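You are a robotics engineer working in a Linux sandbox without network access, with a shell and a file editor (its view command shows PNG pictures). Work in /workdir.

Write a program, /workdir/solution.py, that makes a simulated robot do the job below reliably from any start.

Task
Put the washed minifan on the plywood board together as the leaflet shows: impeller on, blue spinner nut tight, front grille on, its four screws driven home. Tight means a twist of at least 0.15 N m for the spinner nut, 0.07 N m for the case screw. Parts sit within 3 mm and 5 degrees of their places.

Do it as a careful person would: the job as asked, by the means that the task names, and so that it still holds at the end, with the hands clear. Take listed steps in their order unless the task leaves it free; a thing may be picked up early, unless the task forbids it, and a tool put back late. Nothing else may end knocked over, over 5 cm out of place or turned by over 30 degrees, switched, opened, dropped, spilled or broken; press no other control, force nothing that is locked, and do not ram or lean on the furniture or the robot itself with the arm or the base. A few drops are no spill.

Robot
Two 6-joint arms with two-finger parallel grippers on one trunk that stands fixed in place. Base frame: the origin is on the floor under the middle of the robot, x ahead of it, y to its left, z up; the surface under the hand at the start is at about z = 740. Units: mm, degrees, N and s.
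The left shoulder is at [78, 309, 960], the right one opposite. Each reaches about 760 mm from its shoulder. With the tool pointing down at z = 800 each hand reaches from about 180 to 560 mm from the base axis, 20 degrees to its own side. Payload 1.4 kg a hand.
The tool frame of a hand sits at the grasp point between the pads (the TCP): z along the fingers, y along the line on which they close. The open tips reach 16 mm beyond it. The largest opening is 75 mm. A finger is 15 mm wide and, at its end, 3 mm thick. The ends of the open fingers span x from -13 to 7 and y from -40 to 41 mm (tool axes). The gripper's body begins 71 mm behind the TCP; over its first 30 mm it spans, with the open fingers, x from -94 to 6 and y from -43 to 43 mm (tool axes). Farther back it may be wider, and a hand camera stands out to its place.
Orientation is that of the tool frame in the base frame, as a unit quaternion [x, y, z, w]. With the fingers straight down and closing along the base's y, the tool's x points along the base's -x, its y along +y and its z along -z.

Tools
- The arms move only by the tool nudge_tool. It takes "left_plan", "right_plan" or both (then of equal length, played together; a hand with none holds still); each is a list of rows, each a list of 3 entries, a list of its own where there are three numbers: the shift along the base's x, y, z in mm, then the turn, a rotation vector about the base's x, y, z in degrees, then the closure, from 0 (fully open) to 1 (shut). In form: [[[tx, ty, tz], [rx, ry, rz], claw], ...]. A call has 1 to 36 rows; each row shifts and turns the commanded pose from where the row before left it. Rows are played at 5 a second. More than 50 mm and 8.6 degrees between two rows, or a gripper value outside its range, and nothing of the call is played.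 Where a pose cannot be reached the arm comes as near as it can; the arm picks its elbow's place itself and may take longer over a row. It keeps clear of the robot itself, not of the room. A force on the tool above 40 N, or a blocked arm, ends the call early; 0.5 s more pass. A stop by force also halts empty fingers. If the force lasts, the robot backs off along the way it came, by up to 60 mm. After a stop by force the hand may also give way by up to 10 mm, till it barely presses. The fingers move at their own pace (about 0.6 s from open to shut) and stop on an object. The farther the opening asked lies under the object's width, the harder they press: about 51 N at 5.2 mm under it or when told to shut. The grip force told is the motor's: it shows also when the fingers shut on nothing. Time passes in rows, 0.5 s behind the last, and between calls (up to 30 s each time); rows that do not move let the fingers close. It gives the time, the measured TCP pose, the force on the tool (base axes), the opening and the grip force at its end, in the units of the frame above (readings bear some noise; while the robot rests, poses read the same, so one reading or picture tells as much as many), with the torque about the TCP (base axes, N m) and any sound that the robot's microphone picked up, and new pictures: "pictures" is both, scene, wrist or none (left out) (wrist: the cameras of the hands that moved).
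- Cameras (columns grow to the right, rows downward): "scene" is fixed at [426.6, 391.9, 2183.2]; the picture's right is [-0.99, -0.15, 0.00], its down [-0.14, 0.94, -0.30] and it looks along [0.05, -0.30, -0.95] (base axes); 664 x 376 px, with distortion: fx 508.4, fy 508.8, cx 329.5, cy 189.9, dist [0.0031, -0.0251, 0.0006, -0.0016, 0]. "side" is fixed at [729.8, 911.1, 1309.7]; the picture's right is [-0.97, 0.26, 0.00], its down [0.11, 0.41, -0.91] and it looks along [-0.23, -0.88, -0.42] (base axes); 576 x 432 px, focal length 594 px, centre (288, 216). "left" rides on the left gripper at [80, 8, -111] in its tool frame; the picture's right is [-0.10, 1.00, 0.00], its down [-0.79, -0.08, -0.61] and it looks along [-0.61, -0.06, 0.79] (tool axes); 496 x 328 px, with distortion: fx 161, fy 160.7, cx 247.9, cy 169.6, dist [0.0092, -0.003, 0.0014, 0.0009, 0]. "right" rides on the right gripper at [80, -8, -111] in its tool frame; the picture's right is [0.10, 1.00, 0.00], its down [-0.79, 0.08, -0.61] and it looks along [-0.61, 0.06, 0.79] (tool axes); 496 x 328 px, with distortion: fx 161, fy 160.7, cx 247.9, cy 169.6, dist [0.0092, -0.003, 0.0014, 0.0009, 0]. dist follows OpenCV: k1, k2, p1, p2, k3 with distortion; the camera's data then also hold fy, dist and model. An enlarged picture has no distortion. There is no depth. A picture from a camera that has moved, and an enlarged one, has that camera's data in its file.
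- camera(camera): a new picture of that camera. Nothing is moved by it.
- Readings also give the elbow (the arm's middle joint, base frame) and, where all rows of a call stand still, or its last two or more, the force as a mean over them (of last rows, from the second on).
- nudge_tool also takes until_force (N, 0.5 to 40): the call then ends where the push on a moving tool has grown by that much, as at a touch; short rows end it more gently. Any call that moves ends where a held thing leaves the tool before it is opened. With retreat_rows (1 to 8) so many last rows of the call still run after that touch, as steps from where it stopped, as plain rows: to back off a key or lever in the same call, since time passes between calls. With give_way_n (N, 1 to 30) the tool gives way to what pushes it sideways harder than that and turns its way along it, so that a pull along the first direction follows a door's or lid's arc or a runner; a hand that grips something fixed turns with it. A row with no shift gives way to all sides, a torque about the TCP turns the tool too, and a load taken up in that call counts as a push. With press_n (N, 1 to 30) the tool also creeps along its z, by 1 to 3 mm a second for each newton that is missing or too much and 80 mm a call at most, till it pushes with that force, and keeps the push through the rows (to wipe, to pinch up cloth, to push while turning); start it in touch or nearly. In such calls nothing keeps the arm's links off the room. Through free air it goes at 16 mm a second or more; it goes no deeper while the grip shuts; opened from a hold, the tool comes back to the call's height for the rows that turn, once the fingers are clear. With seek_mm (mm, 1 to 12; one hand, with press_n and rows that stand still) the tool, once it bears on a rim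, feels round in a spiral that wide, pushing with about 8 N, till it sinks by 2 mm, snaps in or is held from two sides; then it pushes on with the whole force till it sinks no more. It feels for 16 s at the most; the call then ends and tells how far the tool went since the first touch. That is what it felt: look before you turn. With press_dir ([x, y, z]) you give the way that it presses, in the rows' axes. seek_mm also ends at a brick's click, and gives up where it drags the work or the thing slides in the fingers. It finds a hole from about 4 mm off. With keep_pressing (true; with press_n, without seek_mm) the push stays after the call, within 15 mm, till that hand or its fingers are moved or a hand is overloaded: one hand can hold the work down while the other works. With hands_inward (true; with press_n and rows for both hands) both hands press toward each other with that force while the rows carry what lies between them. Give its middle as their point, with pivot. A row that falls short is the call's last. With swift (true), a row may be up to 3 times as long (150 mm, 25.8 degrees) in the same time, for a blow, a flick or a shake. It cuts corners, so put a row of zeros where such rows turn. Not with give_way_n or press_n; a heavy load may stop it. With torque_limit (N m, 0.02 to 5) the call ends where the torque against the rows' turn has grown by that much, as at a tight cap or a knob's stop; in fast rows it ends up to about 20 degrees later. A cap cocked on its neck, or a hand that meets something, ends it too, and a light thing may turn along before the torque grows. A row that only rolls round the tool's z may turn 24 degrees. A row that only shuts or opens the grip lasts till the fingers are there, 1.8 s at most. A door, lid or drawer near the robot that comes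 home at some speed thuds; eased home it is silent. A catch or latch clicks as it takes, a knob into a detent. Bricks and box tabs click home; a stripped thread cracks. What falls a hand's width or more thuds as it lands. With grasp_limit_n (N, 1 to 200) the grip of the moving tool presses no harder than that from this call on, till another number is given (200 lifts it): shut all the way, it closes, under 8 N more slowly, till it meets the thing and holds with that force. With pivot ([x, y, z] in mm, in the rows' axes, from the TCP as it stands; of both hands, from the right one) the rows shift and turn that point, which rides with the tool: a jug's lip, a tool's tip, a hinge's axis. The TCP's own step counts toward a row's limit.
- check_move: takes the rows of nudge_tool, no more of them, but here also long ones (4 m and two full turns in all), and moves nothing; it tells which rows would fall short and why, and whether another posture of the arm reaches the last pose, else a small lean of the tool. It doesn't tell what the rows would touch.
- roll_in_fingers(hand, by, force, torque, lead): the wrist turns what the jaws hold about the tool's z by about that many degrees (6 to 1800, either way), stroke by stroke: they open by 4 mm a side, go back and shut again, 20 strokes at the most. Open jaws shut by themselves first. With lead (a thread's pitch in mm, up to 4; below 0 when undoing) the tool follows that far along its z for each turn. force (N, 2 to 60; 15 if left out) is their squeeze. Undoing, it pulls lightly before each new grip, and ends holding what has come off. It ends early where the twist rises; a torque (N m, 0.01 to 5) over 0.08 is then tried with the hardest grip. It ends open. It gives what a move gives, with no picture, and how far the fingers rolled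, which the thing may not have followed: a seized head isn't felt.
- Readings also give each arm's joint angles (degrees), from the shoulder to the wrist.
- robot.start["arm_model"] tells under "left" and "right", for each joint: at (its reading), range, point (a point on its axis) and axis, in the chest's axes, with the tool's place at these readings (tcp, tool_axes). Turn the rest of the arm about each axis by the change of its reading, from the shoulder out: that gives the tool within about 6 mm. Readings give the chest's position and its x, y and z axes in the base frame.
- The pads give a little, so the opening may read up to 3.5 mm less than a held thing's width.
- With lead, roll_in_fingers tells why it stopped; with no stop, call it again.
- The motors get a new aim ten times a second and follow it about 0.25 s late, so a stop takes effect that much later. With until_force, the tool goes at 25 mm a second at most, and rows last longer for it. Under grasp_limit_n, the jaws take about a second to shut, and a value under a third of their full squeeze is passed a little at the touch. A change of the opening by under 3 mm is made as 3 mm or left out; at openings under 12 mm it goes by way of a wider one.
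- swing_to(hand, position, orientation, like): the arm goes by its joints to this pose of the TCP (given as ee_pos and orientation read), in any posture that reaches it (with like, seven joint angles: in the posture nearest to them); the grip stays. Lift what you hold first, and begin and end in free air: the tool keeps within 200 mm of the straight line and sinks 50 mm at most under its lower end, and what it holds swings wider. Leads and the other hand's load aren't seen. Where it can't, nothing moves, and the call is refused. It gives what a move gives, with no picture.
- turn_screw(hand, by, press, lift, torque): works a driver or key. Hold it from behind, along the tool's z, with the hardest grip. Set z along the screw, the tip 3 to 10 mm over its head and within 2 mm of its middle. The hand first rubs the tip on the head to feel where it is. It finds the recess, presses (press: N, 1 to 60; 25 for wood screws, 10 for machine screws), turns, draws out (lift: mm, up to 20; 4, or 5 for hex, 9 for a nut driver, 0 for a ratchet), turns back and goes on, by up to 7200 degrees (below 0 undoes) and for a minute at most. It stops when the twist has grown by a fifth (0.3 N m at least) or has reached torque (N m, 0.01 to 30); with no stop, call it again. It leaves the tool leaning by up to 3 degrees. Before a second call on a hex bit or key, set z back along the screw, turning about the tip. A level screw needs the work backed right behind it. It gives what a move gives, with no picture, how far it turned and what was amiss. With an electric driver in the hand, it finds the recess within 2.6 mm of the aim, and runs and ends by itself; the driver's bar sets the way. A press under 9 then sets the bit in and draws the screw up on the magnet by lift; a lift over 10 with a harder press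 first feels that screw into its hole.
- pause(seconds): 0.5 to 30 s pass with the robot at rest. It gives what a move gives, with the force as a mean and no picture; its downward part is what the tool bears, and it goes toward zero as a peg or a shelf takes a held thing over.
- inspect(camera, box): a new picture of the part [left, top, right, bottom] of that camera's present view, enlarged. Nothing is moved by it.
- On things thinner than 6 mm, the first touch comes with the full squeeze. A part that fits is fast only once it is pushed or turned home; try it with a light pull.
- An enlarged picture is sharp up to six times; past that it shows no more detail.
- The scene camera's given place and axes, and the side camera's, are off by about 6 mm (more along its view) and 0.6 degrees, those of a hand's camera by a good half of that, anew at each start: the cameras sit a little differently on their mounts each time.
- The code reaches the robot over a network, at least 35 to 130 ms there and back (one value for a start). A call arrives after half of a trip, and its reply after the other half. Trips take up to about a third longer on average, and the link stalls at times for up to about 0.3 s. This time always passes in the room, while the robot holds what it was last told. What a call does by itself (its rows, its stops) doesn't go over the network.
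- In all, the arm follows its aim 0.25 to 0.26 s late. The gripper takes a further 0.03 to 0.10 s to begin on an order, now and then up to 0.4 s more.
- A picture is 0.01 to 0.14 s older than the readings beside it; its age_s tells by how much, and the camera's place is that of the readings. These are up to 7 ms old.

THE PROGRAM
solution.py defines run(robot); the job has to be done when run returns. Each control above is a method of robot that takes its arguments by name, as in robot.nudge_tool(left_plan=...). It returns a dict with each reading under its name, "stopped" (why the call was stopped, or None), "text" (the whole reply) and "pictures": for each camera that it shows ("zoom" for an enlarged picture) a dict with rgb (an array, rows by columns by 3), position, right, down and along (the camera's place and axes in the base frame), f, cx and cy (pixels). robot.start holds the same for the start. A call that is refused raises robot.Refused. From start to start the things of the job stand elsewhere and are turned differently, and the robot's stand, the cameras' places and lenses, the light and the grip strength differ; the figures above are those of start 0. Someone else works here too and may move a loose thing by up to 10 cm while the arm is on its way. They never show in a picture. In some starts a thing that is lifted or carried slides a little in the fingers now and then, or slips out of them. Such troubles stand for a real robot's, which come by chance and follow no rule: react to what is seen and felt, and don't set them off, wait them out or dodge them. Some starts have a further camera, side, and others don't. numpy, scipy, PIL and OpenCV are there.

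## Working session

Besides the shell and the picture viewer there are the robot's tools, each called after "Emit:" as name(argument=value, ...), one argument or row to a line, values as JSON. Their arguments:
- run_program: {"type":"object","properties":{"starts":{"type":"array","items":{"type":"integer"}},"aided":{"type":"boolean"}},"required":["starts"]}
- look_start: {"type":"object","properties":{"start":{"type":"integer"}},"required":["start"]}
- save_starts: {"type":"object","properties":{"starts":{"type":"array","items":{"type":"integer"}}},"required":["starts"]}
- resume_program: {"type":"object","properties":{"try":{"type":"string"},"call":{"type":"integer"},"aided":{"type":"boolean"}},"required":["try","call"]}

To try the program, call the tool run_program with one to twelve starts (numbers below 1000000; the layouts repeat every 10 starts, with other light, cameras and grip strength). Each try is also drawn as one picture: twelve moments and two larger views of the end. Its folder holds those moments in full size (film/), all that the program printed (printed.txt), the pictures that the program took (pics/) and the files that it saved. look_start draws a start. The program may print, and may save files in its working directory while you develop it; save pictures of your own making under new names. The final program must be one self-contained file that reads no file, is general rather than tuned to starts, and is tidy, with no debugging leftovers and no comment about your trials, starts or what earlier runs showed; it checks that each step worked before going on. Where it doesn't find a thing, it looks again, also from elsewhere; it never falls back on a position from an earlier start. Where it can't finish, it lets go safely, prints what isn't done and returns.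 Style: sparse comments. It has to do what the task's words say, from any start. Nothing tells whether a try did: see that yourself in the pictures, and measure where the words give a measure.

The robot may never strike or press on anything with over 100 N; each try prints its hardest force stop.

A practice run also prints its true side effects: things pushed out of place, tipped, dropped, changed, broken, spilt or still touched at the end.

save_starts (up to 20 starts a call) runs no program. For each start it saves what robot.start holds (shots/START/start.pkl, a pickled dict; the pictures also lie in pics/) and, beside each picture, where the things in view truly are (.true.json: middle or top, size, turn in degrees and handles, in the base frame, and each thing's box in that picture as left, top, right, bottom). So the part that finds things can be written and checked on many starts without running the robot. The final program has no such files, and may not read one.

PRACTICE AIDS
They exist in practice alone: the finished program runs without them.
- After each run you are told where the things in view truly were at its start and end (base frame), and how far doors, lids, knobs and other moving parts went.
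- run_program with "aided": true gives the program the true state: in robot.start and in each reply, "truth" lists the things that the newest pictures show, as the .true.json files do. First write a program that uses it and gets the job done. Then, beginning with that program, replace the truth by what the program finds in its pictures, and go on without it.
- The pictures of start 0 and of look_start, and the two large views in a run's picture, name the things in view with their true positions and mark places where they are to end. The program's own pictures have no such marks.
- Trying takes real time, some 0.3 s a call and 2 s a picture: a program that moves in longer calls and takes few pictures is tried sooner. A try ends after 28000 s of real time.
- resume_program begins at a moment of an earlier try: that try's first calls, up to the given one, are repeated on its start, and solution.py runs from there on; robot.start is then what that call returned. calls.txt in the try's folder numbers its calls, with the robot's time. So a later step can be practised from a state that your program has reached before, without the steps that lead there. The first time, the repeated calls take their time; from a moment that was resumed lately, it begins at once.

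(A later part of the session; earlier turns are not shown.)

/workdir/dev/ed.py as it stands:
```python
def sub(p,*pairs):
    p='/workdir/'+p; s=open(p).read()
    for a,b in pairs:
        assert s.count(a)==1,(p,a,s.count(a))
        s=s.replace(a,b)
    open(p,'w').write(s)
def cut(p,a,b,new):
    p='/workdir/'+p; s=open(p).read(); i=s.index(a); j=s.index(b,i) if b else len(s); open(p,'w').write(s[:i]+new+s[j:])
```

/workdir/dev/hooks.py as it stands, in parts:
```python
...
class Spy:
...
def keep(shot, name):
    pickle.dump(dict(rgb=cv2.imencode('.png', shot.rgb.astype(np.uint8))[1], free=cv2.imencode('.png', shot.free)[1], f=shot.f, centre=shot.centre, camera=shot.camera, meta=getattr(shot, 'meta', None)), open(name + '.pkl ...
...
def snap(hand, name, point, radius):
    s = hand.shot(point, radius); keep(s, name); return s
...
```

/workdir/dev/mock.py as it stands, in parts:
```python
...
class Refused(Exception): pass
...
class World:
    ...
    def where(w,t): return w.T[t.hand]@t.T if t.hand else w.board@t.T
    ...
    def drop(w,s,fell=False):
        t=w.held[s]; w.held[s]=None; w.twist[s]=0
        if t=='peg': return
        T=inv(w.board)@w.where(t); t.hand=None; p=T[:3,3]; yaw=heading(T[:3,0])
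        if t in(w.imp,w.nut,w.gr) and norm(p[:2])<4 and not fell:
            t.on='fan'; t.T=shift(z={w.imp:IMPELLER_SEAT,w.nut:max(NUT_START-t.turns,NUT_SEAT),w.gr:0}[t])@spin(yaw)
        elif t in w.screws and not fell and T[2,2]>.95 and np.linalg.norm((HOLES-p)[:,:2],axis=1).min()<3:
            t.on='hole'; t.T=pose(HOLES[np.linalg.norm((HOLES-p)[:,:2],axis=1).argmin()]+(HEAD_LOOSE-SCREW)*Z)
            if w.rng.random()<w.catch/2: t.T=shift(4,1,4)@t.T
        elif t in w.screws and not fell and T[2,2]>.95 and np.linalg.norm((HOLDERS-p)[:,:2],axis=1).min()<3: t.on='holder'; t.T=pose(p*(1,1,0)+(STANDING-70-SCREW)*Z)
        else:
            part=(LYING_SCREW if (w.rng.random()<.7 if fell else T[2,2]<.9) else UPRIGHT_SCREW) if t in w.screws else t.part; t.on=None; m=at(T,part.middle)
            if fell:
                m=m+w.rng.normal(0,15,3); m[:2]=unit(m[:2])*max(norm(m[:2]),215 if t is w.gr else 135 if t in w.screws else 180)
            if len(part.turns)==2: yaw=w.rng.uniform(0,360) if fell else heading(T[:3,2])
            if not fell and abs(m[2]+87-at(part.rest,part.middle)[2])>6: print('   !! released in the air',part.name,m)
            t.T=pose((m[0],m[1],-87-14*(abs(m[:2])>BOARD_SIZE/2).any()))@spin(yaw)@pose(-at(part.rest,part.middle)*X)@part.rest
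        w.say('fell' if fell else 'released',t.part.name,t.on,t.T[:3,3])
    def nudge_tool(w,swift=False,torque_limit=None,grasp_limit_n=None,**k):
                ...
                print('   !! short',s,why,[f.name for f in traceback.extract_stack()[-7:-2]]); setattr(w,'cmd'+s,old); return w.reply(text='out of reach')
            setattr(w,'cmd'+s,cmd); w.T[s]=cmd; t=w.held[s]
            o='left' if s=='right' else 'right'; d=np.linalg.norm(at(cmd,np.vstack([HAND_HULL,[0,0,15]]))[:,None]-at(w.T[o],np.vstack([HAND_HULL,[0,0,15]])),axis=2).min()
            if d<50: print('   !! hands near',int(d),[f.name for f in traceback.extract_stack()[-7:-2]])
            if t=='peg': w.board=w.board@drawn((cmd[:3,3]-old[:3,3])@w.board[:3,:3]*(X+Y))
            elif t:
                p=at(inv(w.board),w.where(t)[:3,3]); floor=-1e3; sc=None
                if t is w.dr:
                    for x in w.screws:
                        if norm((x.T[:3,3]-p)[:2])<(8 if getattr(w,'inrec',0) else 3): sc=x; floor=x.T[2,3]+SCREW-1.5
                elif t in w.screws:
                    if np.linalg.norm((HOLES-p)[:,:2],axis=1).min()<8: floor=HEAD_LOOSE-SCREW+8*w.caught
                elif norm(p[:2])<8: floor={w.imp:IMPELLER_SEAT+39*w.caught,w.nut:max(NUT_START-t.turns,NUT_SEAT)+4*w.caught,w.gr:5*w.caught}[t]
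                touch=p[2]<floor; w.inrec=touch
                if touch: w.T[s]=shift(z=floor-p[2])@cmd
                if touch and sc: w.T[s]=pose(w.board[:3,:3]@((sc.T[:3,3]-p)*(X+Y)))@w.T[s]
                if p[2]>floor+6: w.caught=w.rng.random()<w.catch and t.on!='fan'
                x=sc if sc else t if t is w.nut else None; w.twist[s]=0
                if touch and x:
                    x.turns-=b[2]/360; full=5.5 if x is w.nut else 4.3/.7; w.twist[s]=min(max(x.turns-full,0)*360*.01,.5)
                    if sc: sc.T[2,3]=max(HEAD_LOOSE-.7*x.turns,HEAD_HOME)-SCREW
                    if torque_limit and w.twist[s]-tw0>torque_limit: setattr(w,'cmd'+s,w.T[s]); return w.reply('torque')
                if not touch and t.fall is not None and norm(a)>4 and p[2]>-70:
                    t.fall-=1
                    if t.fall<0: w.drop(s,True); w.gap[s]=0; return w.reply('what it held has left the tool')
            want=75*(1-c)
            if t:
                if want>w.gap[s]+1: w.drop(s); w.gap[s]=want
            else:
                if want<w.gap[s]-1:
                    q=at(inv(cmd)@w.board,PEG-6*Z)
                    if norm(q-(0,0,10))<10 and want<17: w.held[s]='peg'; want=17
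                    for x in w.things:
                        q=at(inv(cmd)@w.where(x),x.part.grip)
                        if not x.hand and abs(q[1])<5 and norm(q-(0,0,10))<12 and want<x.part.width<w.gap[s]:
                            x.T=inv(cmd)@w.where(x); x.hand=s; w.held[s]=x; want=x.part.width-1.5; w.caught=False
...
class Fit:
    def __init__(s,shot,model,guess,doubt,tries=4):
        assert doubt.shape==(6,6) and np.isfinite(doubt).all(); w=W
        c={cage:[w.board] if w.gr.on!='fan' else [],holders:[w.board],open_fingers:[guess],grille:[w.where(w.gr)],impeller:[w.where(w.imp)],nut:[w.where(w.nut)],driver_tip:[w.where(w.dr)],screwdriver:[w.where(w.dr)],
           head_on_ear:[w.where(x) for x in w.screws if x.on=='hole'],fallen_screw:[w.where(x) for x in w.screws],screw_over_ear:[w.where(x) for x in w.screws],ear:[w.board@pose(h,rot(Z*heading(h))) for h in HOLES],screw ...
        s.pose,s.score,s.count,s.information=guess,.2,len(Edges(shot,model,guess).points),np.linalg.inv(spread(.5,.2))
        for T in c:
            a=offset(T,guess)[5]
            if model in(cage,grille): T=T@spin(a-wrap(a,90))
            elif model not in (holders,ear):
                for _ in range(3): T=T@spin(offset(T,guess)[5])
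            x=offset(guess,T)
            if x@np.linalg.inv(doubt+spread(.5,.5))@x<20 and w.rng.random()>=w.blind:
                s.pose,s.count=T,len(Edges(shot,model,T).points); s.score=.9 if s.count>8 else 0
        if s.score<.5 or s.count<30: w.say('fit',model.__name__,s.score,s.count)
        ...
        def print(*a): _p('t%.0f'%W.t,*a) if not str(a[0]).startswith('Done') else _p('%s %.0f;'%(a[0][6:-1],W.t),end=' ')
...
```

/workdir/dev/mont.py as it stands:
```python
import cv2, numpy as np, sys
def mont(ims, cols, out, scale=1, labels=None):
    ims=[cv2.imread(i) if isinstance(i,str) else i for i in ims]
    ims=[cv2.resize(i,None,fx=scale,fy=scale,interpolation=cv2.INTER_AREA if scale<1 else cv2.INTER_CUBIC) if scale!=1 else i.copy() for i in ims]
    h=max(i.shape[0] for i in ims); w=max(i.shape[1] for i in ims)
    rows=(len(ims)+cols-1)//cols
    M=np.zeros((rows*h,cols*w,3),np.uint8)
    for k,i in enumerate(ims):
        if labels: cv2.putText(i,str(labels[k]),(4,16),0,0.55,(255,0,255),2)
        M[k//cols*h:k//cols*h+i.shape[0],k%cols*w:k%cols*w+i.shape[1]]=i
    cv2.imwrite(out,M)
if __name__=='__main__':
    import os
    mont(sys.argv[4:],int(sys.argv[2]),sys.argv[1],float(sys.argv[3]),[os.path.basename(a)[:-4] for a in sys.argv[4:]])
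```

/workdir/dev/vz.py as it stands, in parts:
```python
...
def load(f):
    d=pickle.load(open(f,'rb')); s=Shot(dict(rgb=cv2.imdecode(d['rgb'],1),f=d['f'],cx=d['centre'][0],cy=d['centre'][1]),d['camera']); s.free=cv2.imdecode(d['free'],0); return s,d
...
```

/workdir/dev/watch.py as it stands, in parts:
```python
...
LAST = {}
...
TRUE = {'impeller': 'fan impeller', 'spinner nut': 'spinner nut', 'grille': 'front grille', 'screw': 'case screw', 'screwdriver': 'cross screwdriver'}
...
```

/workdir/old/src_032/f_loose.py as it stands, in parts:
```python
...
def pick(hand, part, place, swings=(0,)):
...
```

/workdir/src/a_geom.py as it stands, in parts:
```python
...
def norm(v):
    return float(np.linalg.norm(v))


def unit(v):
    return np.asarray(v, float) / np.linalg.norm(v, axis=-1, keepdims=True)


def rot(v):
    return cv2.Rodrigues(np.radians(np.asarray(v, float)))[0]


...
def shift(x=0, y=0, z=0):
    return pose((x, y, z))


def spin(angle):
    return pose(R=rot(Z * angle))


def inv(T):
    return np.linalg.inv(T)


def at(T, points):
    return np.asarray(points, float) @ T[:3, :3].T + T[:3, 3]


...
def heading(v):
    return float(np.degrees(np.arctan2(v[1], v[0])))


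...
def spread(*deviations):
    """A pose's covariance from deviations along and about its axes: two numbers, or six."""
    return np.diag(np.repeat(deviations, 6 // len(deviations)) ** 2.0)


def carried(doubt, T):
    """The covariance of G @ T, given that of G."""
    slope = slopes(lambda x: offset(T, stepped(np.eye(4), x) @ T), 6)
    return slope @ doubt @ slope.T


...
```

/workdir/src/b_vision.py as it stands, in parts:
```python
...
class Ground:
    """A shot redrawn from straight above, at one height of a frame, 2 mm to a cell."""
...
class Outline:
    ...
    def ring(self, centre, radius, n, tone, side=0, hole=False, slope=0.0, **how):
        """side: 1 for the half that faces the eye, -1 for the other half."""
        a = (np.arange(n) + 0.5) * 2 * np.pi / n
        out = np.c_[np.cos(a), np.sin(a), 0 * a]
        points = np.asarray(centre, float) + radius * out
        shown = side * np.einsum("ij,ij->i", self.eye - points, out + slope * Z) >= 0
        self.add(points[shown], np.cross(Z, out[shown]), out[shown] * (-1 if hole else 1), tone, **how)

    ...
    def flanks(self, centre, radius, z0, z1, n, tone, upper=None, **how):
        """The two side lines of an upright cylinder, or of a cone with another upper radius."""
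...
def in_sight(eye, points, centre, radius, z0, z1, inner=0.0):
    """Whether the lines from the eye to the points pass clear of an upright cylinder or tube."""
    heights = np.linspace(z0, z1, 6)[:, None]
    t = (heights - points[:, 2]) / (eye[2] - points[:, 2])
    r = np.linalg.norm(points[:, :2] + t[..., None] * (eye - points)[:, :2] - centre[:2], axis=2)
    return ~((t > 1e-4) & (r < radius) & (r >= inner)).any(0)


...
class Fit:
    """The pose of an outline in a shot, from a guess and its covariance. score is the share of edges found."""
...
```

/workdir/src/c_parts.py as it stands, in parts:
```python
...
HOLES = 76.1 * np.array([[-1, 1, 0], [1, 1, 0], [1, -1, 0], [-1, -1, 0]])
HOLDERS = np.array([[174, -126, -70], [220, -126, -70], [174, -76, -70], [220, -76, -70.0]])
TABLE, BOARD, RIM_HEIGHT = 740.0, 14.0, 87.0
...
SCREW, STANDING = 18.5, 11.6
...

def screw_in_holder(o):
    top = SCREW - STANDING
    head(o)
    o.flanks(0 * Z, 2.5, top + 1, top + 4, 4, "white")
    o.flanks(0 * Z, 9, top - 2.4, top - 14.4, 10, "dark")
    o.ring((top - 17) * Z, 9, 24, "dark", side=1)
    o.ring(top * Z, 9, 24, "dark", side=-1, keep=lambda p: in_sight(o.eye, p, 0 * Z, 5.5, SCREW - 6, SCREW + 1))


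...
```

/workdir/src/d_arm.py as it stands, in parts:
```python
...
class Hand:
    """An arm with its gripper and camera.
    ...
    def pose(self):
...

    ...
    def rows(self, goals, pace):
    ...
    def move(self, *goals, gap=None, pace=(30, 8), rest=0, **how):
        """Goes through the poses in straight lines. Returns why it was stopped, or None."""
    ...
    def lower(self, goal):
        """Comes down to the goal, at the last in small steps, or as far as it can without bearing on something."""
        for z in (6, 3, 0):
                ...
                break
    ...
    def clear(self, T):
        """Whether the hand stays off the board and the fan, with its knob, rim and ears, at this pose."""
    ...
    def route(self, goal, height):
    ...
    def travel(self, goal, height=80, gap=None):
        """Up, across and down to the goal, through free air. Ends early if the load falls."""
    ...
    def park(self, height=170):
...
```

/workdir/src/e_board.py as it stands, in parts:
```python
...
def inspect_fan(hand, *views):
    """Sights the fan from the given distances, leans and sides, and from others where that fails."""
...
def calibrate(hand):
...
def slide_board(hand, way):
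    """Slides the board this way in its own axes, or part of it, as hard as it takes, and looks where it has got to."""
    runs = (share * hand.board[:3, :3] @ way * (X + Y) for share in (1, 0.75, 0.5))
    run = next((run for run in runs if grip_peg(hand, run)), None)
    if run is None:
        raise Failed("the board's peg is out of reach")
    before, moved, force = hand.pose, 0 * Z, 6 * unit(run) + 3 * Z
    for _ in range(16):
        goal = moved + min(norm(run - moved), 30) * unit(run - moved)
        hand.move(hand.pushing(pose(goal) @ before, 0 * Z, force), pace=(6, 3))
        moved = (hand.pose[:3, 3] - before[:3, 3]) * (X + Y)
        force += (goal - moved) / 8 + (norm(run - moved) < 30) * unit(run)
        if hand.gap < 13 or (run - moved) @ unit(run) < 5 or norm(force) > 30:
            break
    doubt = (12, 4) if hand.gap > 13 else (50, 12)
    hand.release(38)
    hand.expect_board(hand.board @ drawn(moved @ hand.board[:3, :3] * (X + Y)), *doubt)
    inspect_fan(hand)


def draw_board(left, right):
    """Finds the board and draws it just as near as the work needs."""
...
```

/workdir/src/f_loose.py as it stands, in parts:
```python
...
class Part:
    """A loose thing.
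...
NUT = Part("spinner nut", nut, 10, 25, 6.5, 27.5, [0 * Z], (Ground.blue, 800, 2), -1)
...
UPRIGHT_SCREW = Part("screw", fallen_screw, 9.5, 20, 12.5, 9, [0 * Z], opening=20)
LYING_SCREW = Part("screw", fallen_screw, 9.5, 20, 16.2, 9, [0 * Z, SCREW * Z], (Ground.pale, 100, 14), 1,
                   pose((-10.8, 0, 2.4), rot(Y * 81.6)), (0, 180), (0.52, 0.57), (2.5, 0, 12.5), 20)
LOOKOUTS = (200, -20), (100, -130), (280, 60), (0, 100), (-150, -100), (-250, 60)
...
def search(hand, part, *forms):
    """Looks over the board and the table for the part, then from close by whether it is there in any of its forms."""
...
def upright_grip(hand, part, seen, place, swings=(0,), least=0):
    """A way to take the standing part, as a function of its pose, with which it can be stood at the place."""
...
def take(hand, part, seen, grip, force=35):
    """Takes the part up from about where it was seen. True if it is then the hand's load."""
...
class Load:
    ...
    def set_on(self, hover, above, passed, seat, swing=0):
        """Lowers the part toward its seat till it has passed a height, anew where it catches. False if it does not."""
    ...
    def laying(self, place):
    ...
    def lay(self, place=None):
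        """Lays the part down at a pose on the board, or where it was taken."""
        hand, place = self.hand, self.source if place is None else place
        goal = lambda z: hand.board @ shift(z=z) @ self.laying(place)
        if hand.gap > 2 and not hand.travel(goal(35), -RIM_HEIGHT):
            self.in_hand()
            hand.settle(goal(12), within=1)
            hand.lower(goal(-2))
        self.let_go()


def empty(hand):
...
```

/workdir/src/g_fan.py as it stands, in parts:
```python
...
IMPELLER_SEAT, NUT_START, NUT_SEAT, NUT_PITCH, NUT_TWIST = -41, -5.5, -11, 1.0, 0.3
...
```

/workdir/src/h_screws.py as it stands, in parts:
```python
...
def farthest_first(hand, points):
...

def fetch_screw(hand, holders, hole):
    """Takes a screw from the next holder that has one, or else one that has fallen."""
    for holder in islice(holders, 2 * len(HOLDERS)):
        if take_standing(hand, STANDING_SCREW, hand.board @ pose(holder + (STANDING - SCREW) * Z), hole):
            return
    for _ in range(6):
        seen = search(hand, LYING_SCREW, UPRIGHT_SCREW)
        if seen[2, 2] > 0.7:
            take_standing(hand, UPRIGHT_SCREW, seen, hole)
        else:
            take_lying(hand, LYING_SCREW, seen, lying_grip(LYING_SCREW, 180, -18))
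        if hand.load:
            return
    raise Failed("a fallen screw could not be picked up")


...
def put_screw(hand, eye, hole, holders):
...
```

View /workdir/v/a.png

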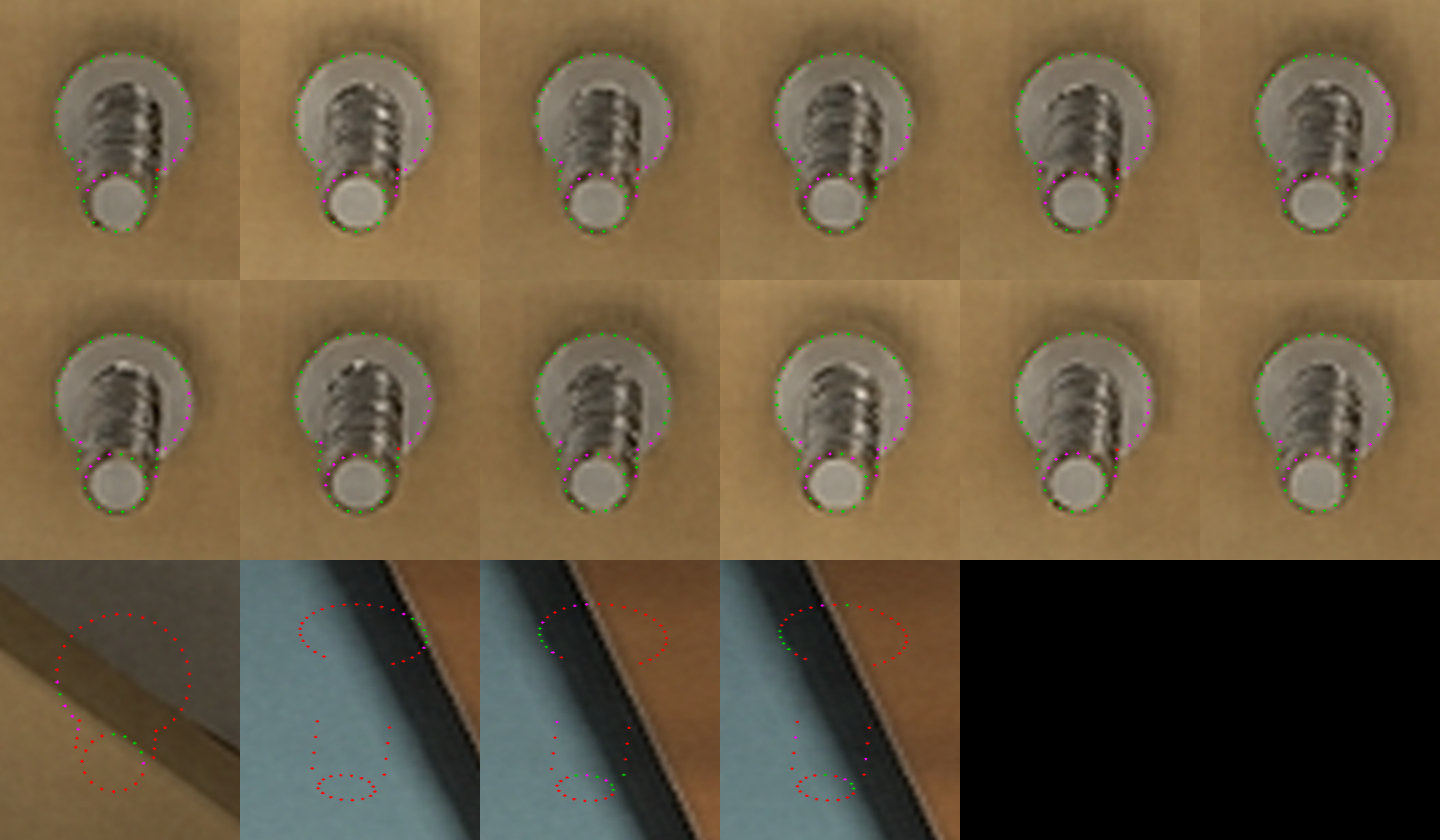

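```bash
cd /workdir && cat > dev/t92.py <<'E'
exec(open('/workdir/dev/vz.py').read())
def upturned(o):
    o.ring((SCREW - 4) * Z, 4.5, 32, "metal", keep=lambda p: in_sight(-o.eye, -p, 0 * Z, 2.8, 5 - SCREW, 0))
    o.flanks(0 * Z, 2.5, 1.5, 6, 4, "metal")
    o.ring(0 * Z, 1.6, 16, "light")
rest=pose(SCREW*Z,rot(180*X))
for f in sorted(glob.glob('runs/03[4-9]_*/f*_fallen_screw.pkl')):
    shot,d=load(f)
    if d['tries']!=9 or d['guess'][2,2]<.9: continue
    n=int(os.path.basename(f)[1:4]); others=[load(os.path.dirname(f)+'/f%03d_fallen_screw.pkl'%k)[1]['score'] for k in (n-2,n-1) if os.path.exists(os.path.dirname(f)+'/f%03d_fallen_screw.pkl'%k)]
    g=Fit(shot,upturned,d['guess']@rest,carried(spread(6.7,6.7,2,.6,.6,.1),rest),9)
    if max(g.score,d['score'],*others)>.45: print(f[5:21],'upturned %.2f upright %.2f lying'%(g.score,d['score']),np.array(others))
E
python3 dev/t92.py
```

```text
037_start21/f124 upturned 0.56 upright 0.79 lying [0.29 0.27]
037_start24/f106 upturned 0.41 upright 0.66 lying [0.35 0.31]
037_start24/f130 upturned 0.45 upright 0.54 lying [0.27 0.35]
037_start24/f137 upturned 0.47 upright 0.61 lying [0.19 0.33]
037_start24/f143 upturned 0.50 upright 0.66 lying [0.35 0.34]
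037_start24/f149 upturned 0.38 upright 0.46 lying [0.34 0.32]
037_start24/f156 upturned 0.26 upright 0.51 lying [0.33 0.33]
037_start26/f104 upturned 0.66 upright 0.85 lying [0.33 0.32]
037_start30/f134 upturned 0.58 upright 0.84 lying [0.26 0.32]
037_start33/f110 upturned 0.31 upright 0.19 lying [0.69 0.4 ]
039_start2/f116_ upturned 0.87 upright 0.47 lying [0.27 0.29]
039_start2/f123_ upturned 0.89 upright 0.35 lying [0.28 0.31]
039_start2/f127_ upturned 0.86 upright 0.40 lying [0.29 0.33]
039_start2/f170_ upturned 0.91 upright 0.41 lying [0.3  0.43]
039_start2/f177_ upturned 0.87 upright 0.35 lying [0.31 0.29]
039_start2/f181_ upturned 0.89 upright 0.40 lying [0.28 0.3 ]
039_start2/f225_ upturned 0.87 upright 0.55 lying [0.3  0.28]
039_start2/f232_ upturned 0.90 upright 0.42 lying [0.27 0.3 ]
039_start2/f236_ upturned 0.89 upright 0.41 lying [0.3  0.33]
039_start2/f277_ upturned 0.88 upright 0.39 lying [0.36 0.41]
039_start2/f284_ upturned 0.88 upright 0.36 lying [0.33 0.28]
039_start2/f288_ upturned 0.89 upright 0.38 lying [0.23 0.19]
039_start2/f291_ upturned 0.21 upright 0.23 lying [0.29 0.47]
```

```bash
cd /workdir && python3 - <<'E'
exec(open('dev/ed.py').read())
sub('src/c_parts.py', ('''def screw_in_holder(o):''', '''def screw_on_head(o):
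    o.ring((SCREW - 4) * Z, 4.5, 32, "metal", keep=lambda p: in_sight(-o.eye, -p, 0 * Z, 2.8, 5 - SCREW, 0))
    o.flanks(0 * Z, 2.5, 1.5, 6, 4, "metal")
    o.ring(0 * Z, 1.6, 16, "light")


def screw_in_holder(o):'''))
sub('src/f_loose.py', ('''LYING_SCREW = Part(''', '''UPTURNED_SCREW = Part("screw", screw_on_head, 9.5, 20, 6.5, 5, [0 * Z], rest=pose(SCREW * Z, rot(180 * X)), opening=20)
LYING_SCREW = Part('''),
('''        goal = lambda z: hand.board @ shift(z=z) @ self.laying(place)
''', '''
        def goal(z):
            T = self.laying(place)
            return hand.board @ shift(z=z + max(1 - RIM_HEIGHT - at(T, 16 * Z)[2], 0)) @ T

'''))
sub('src/h_screws.py', ('''def fetch_screw(''', '''def tip_over(hand, seen):
    """Pushes a screw that stands on its head over with a fingertip, toward the free part of the board."""
    grip = upright_grip(hand, UPTURNED_SCREW, seen, seen[:3, 3])
    if grip is not None:
        around = grip(seen)
        side = np.sign(at(inv(around) @ hand.board, (*LOOKOUTS[0], -RIM_HEIGHT))[1])
        hand.travel(shift(z=35) @ around, gap=UPTURNED_SCREW.opening)
        hand.lower(around)
        hand.move(around @ shift(y=19 * side), pace=(3, 4), rest=1)


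def fetch_screw('''),
('''    for _ in range(6):
        seen = search(hand, LYING_SCREW, UPRIGHT_SCREW)
        if seen[2, 2] > 0.7:
''', '''    for _ in range(8):
        seen = search(hand, LYING_SCREW, UPRIGHT_SCREW, UPTURNED_SCREW)
        if seen[2, 2] < -0.7:
            tip_over(hand, seen)
        elif seen[2, 2] > 0.7:
'''))
sub('src/e_board.py', ('''    for _ in range(16):
        goal = moved + min(norm(run - moved), 30) * unit(run - moved)''', '''    for _ in range(26):
        goal = moved + min(norm(run - moved), 18) * unit(run - moved)'''),
('''        force += (goal - moved) / 8 + (norm(run - moved) < 30) * unit(run)''', '''        force += (goal - moved) / 8 + (norm(run - moved) < 18) * unit(run)'''))
E
cat > dev/e41.py <<'E'
_run = run
DROPS = {}
_travel = Hand.travel
RNG = [None]
def _dtravel(s, goal, height=80, gap=None):
    rng = RNG[0]
    if s.robot.last.get('time', 0) > LIMIT[0]: LIMIT[0] += 200; raise s.robot.Refused('time')
    if s.load and DROPS.get(s.load.part.name) and sys._getframe(1).f_code.co_name != 'lay':
        DROPS[s.load.part.name] -= 1; part = s.load.part
        s.aim = s.reading; r = s.route(goal, height); where = [at(inv(s.board) @ T @ s.load.held, part.middle) for T in r]
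        R = {'screw': 8, 'spinner nut': 18, 'impeller': 75, 'grille': 115}[part.name]
        ok = [k for k, p in enumerate(where) if norm(p[:2]) > 105 + R and np.linalg.norm((HOLES - p)[:, :2], axis=1).min() > 26 + R] or [0]
        k = ok[int(len(ok) * rng.random() ** .6)]; T = r[k] @ pose(R=rot(rng.normal(0, 5, 3)))
        rows, s.aim = s.rows(r[:k] + [T], (30, 8)); rows = rows[:36]
        for j in range(max(len(rows) - 1, 0), len(rows)): rows[j] = [rows[j][0], rows[j][1], 1 - (part.width + 12) / 75]
        s.take(s.robot.nudge_tool(**{s.side + '_plan': rows})); s.aim = s.reading; s.move(gap=0, rest=3)
        snap(s, 'drop_%d' % s.robot.n, None, 0)
        log('>> DROPPED', part.name, where[k], [(at(inv(s.board), t['centre']), t['tilt']) for t in LAST.get(TRUE[part.name], []) if part.name != 'screw' or t['centre'][2] < 771 or t['tilt'] > 10])
        return 'left the tool'
    return _travel(s, goal, height, gap)
Hand.travel = _dtravel
_ground = Ground.__init__
def _kground(s, shot, frame, z, *a):
    _ground(s, shot, frame, z, *a); _n[0] += 1; keep(shot, 'g%03d_%d' % (_n[0], z))
Ground.__init__ = _kground
LIMIT = [1000]
def run(robot):
    robot = Spy(robot); RNG[0] = np.random.default_rng(int(abs(sum(robot.start['pictures']['scene']['position'])) * 10))
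    left, right = Hand(robot, "left"), Hand(robot, "right")
    def attempt(f, *a):
        try: f(*a); return True
        except Failed as e: print('failed', f.__name__, e); return False
    def nuts():
        calibrate(left)
        for _ in range(5):
            DROPS['spinner nut'] = 1; load = pick(left, NUT, (-45, 45)); load.set_on(12, 4, -3.5, NUT_START, 45); load.lay()
        search(left, NUT)
    def screw(hole, holder):
        DROPS['screw'] = 2; put_screw(right, left, np.array(hole), iter([holder]))
    try:
        draw_board(left, right)
        DROPS['impeller'] = 2; attempt(put_impeller, right); empty(right); right.park()
        attempt(nuts); empty(left)
        DROPS['grille'] = 1
        if attempt(put_grille, left, right):
            inspect_fan(right)
            for hole, holder in zip(farthest_first(right, HOLES), farthest_first(right, HOLDERS)):
                attempt(screw, hole, holder); empty(right)
    except robot.Refused as e: print('refused', e)
    DROPS.clear(); empty(left); left.park(); empty(right); attempt(return_board, right); right.park()
E
dev/mk.sh dev/watch.py dev/e41.py && cat > /tmp/mk41.py <<'E'
import sys,os; sys.argv=['x']; os.chdir('/tmp')
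exec(open('/workdir/dev/mock.py').read().split("if __name__")[0])
log=print; LAST={}; TRUE={k:k for k in ('screw','impeller','grille','spinner nut')}; snap=keep=lambda *a:0; _n=[0]; Spy=lambda r:r; World.n=0
exec(open('/workdir/dev/e41.py').read())
W=World(2); run(W); print(W.t)
E
OMP_NUM_THREADS=1 python3 /tmp/mk41.py 2>&1 | grep -v "released in" | tail -40
```

```text
Traceback (most recent call last):
  File "/tmp/mk41.py", line 5, in <module>
    W=World(2); run(W); print(W.t)
                ~~~^^^
  File "<string>", line 41, in run
  File "/workdir/src/e_board.py", line 171, in draw_board
    left.park()
    ~~~~~~~~~^^
  File "/workdir/src/d_arm.py", line 238, in park
    self.travel(self.raised(pose((self.base + 300 * rot(Z * yaw)[:, 0]) * (X + Y), leaning(yaw, 10)), height))
    ~~~~~~~~~~~^^^^^^^^^^^^^^^^^^^^^^^^^^^^^^^^^^^^^^^^^^^^^^^^^^^^^^^^^^^^^^^^^^^^^^^^^^^^^^^^^^^^^^^^^^^^^^^
  File "<string>", line 7, in _dtravel
AttributeError: 'World' object has no attribute 'last'
```

```bash
cd /workdir && python3 - <<'E'
exec(open('dev/ed.py').read())
sub('dev/mock.py', ("fallen_screw:[w.where(x) for x in w.screws],", "fallen_screw:[w.where(x) for x in w.screws],screw_on_head:[w.where(x) for x in w.screws],"),
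("(LYING_SCREW if (w.rng.random()<.7 if fell else T[2,2]<.9) else UPRIGHT_SCREW)", "(LYING_SCREW if (w.rng.random()<.5 if fell else T[2,2]<.9) else UPTURNED_SCREW if fell and w.rng.random()<.6 else UPRIGHT_SCREW)"),
("if want>w.gap[s]+1: w.drop(s);", "if want>w.gap[s]+1: w.drop(s,t!='peg' and 'dtravel' in sys._getframe(1).f_code.co_name);"),
("            want=75*(1-c)\n", """            for x in w.screws:
                q=at(inv(cmd)@w.where(x),2*Z)
                if not x.hand and x.T[2,2]<-.9 and abs(abs(q[1])-w.gap[s]/2-3)<3 and norm(q[::2]-(0,10))<10:
                    x.T=pose(x.T[:3,3]-SCREW*Z)@spin(heading((cmd[:3,3]-old[:3,3])@w.board[:3,:3])+180)@shift(-8)@LYING_SCREW.rest; print('   tipped')
            want=75*(1-c)
"""))
E
sed -i 's/World.n=0/World.n=0; World.last={}/' /tmp/mk41.py; OMP_NUM_THREADS=1 python3 /tmp/mk41.py 2>&1 | tail -40
```

```text
>> DROPPED impeller [209.9  44.7  55. ] []
>> DROPPED impeller [222.5  47.9  40.2] []
>> DROPPED spinner nut [ -83.3 -122.5   42. ] []
>> DROPPED spinner nut [-103.1 -147.5    4. ] []
>> DROPPED spinner nut [ -89.4 -145.6   14.8] []
>> DROPPED spinner nut [ -85.1 -145.5   17.6] []
>> DROPPED spinner nut [ -51.1 -125.    52. ] []
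>> DROPPED grille [-223.2    6.6   61.3] []
>> DROPPED screw [182.6 -21.7  -1.2] []
>> DROPPED screw [142.1   0.7  49. ] []
   tipped
>> DROPPED screw [149.9  29.8  41.1] []
   tipped
>> DROPPED screw [134.4 -77.8  33.1] []
>> DROPPED screw [131.8 -14.7  44.5] []
   tipped
>> DROPPED screw [134.7 -97.2  20.2] []
>> DROPPED screw [126.5 -95.7  27.1] []
   tipped
1089.550000000081
```

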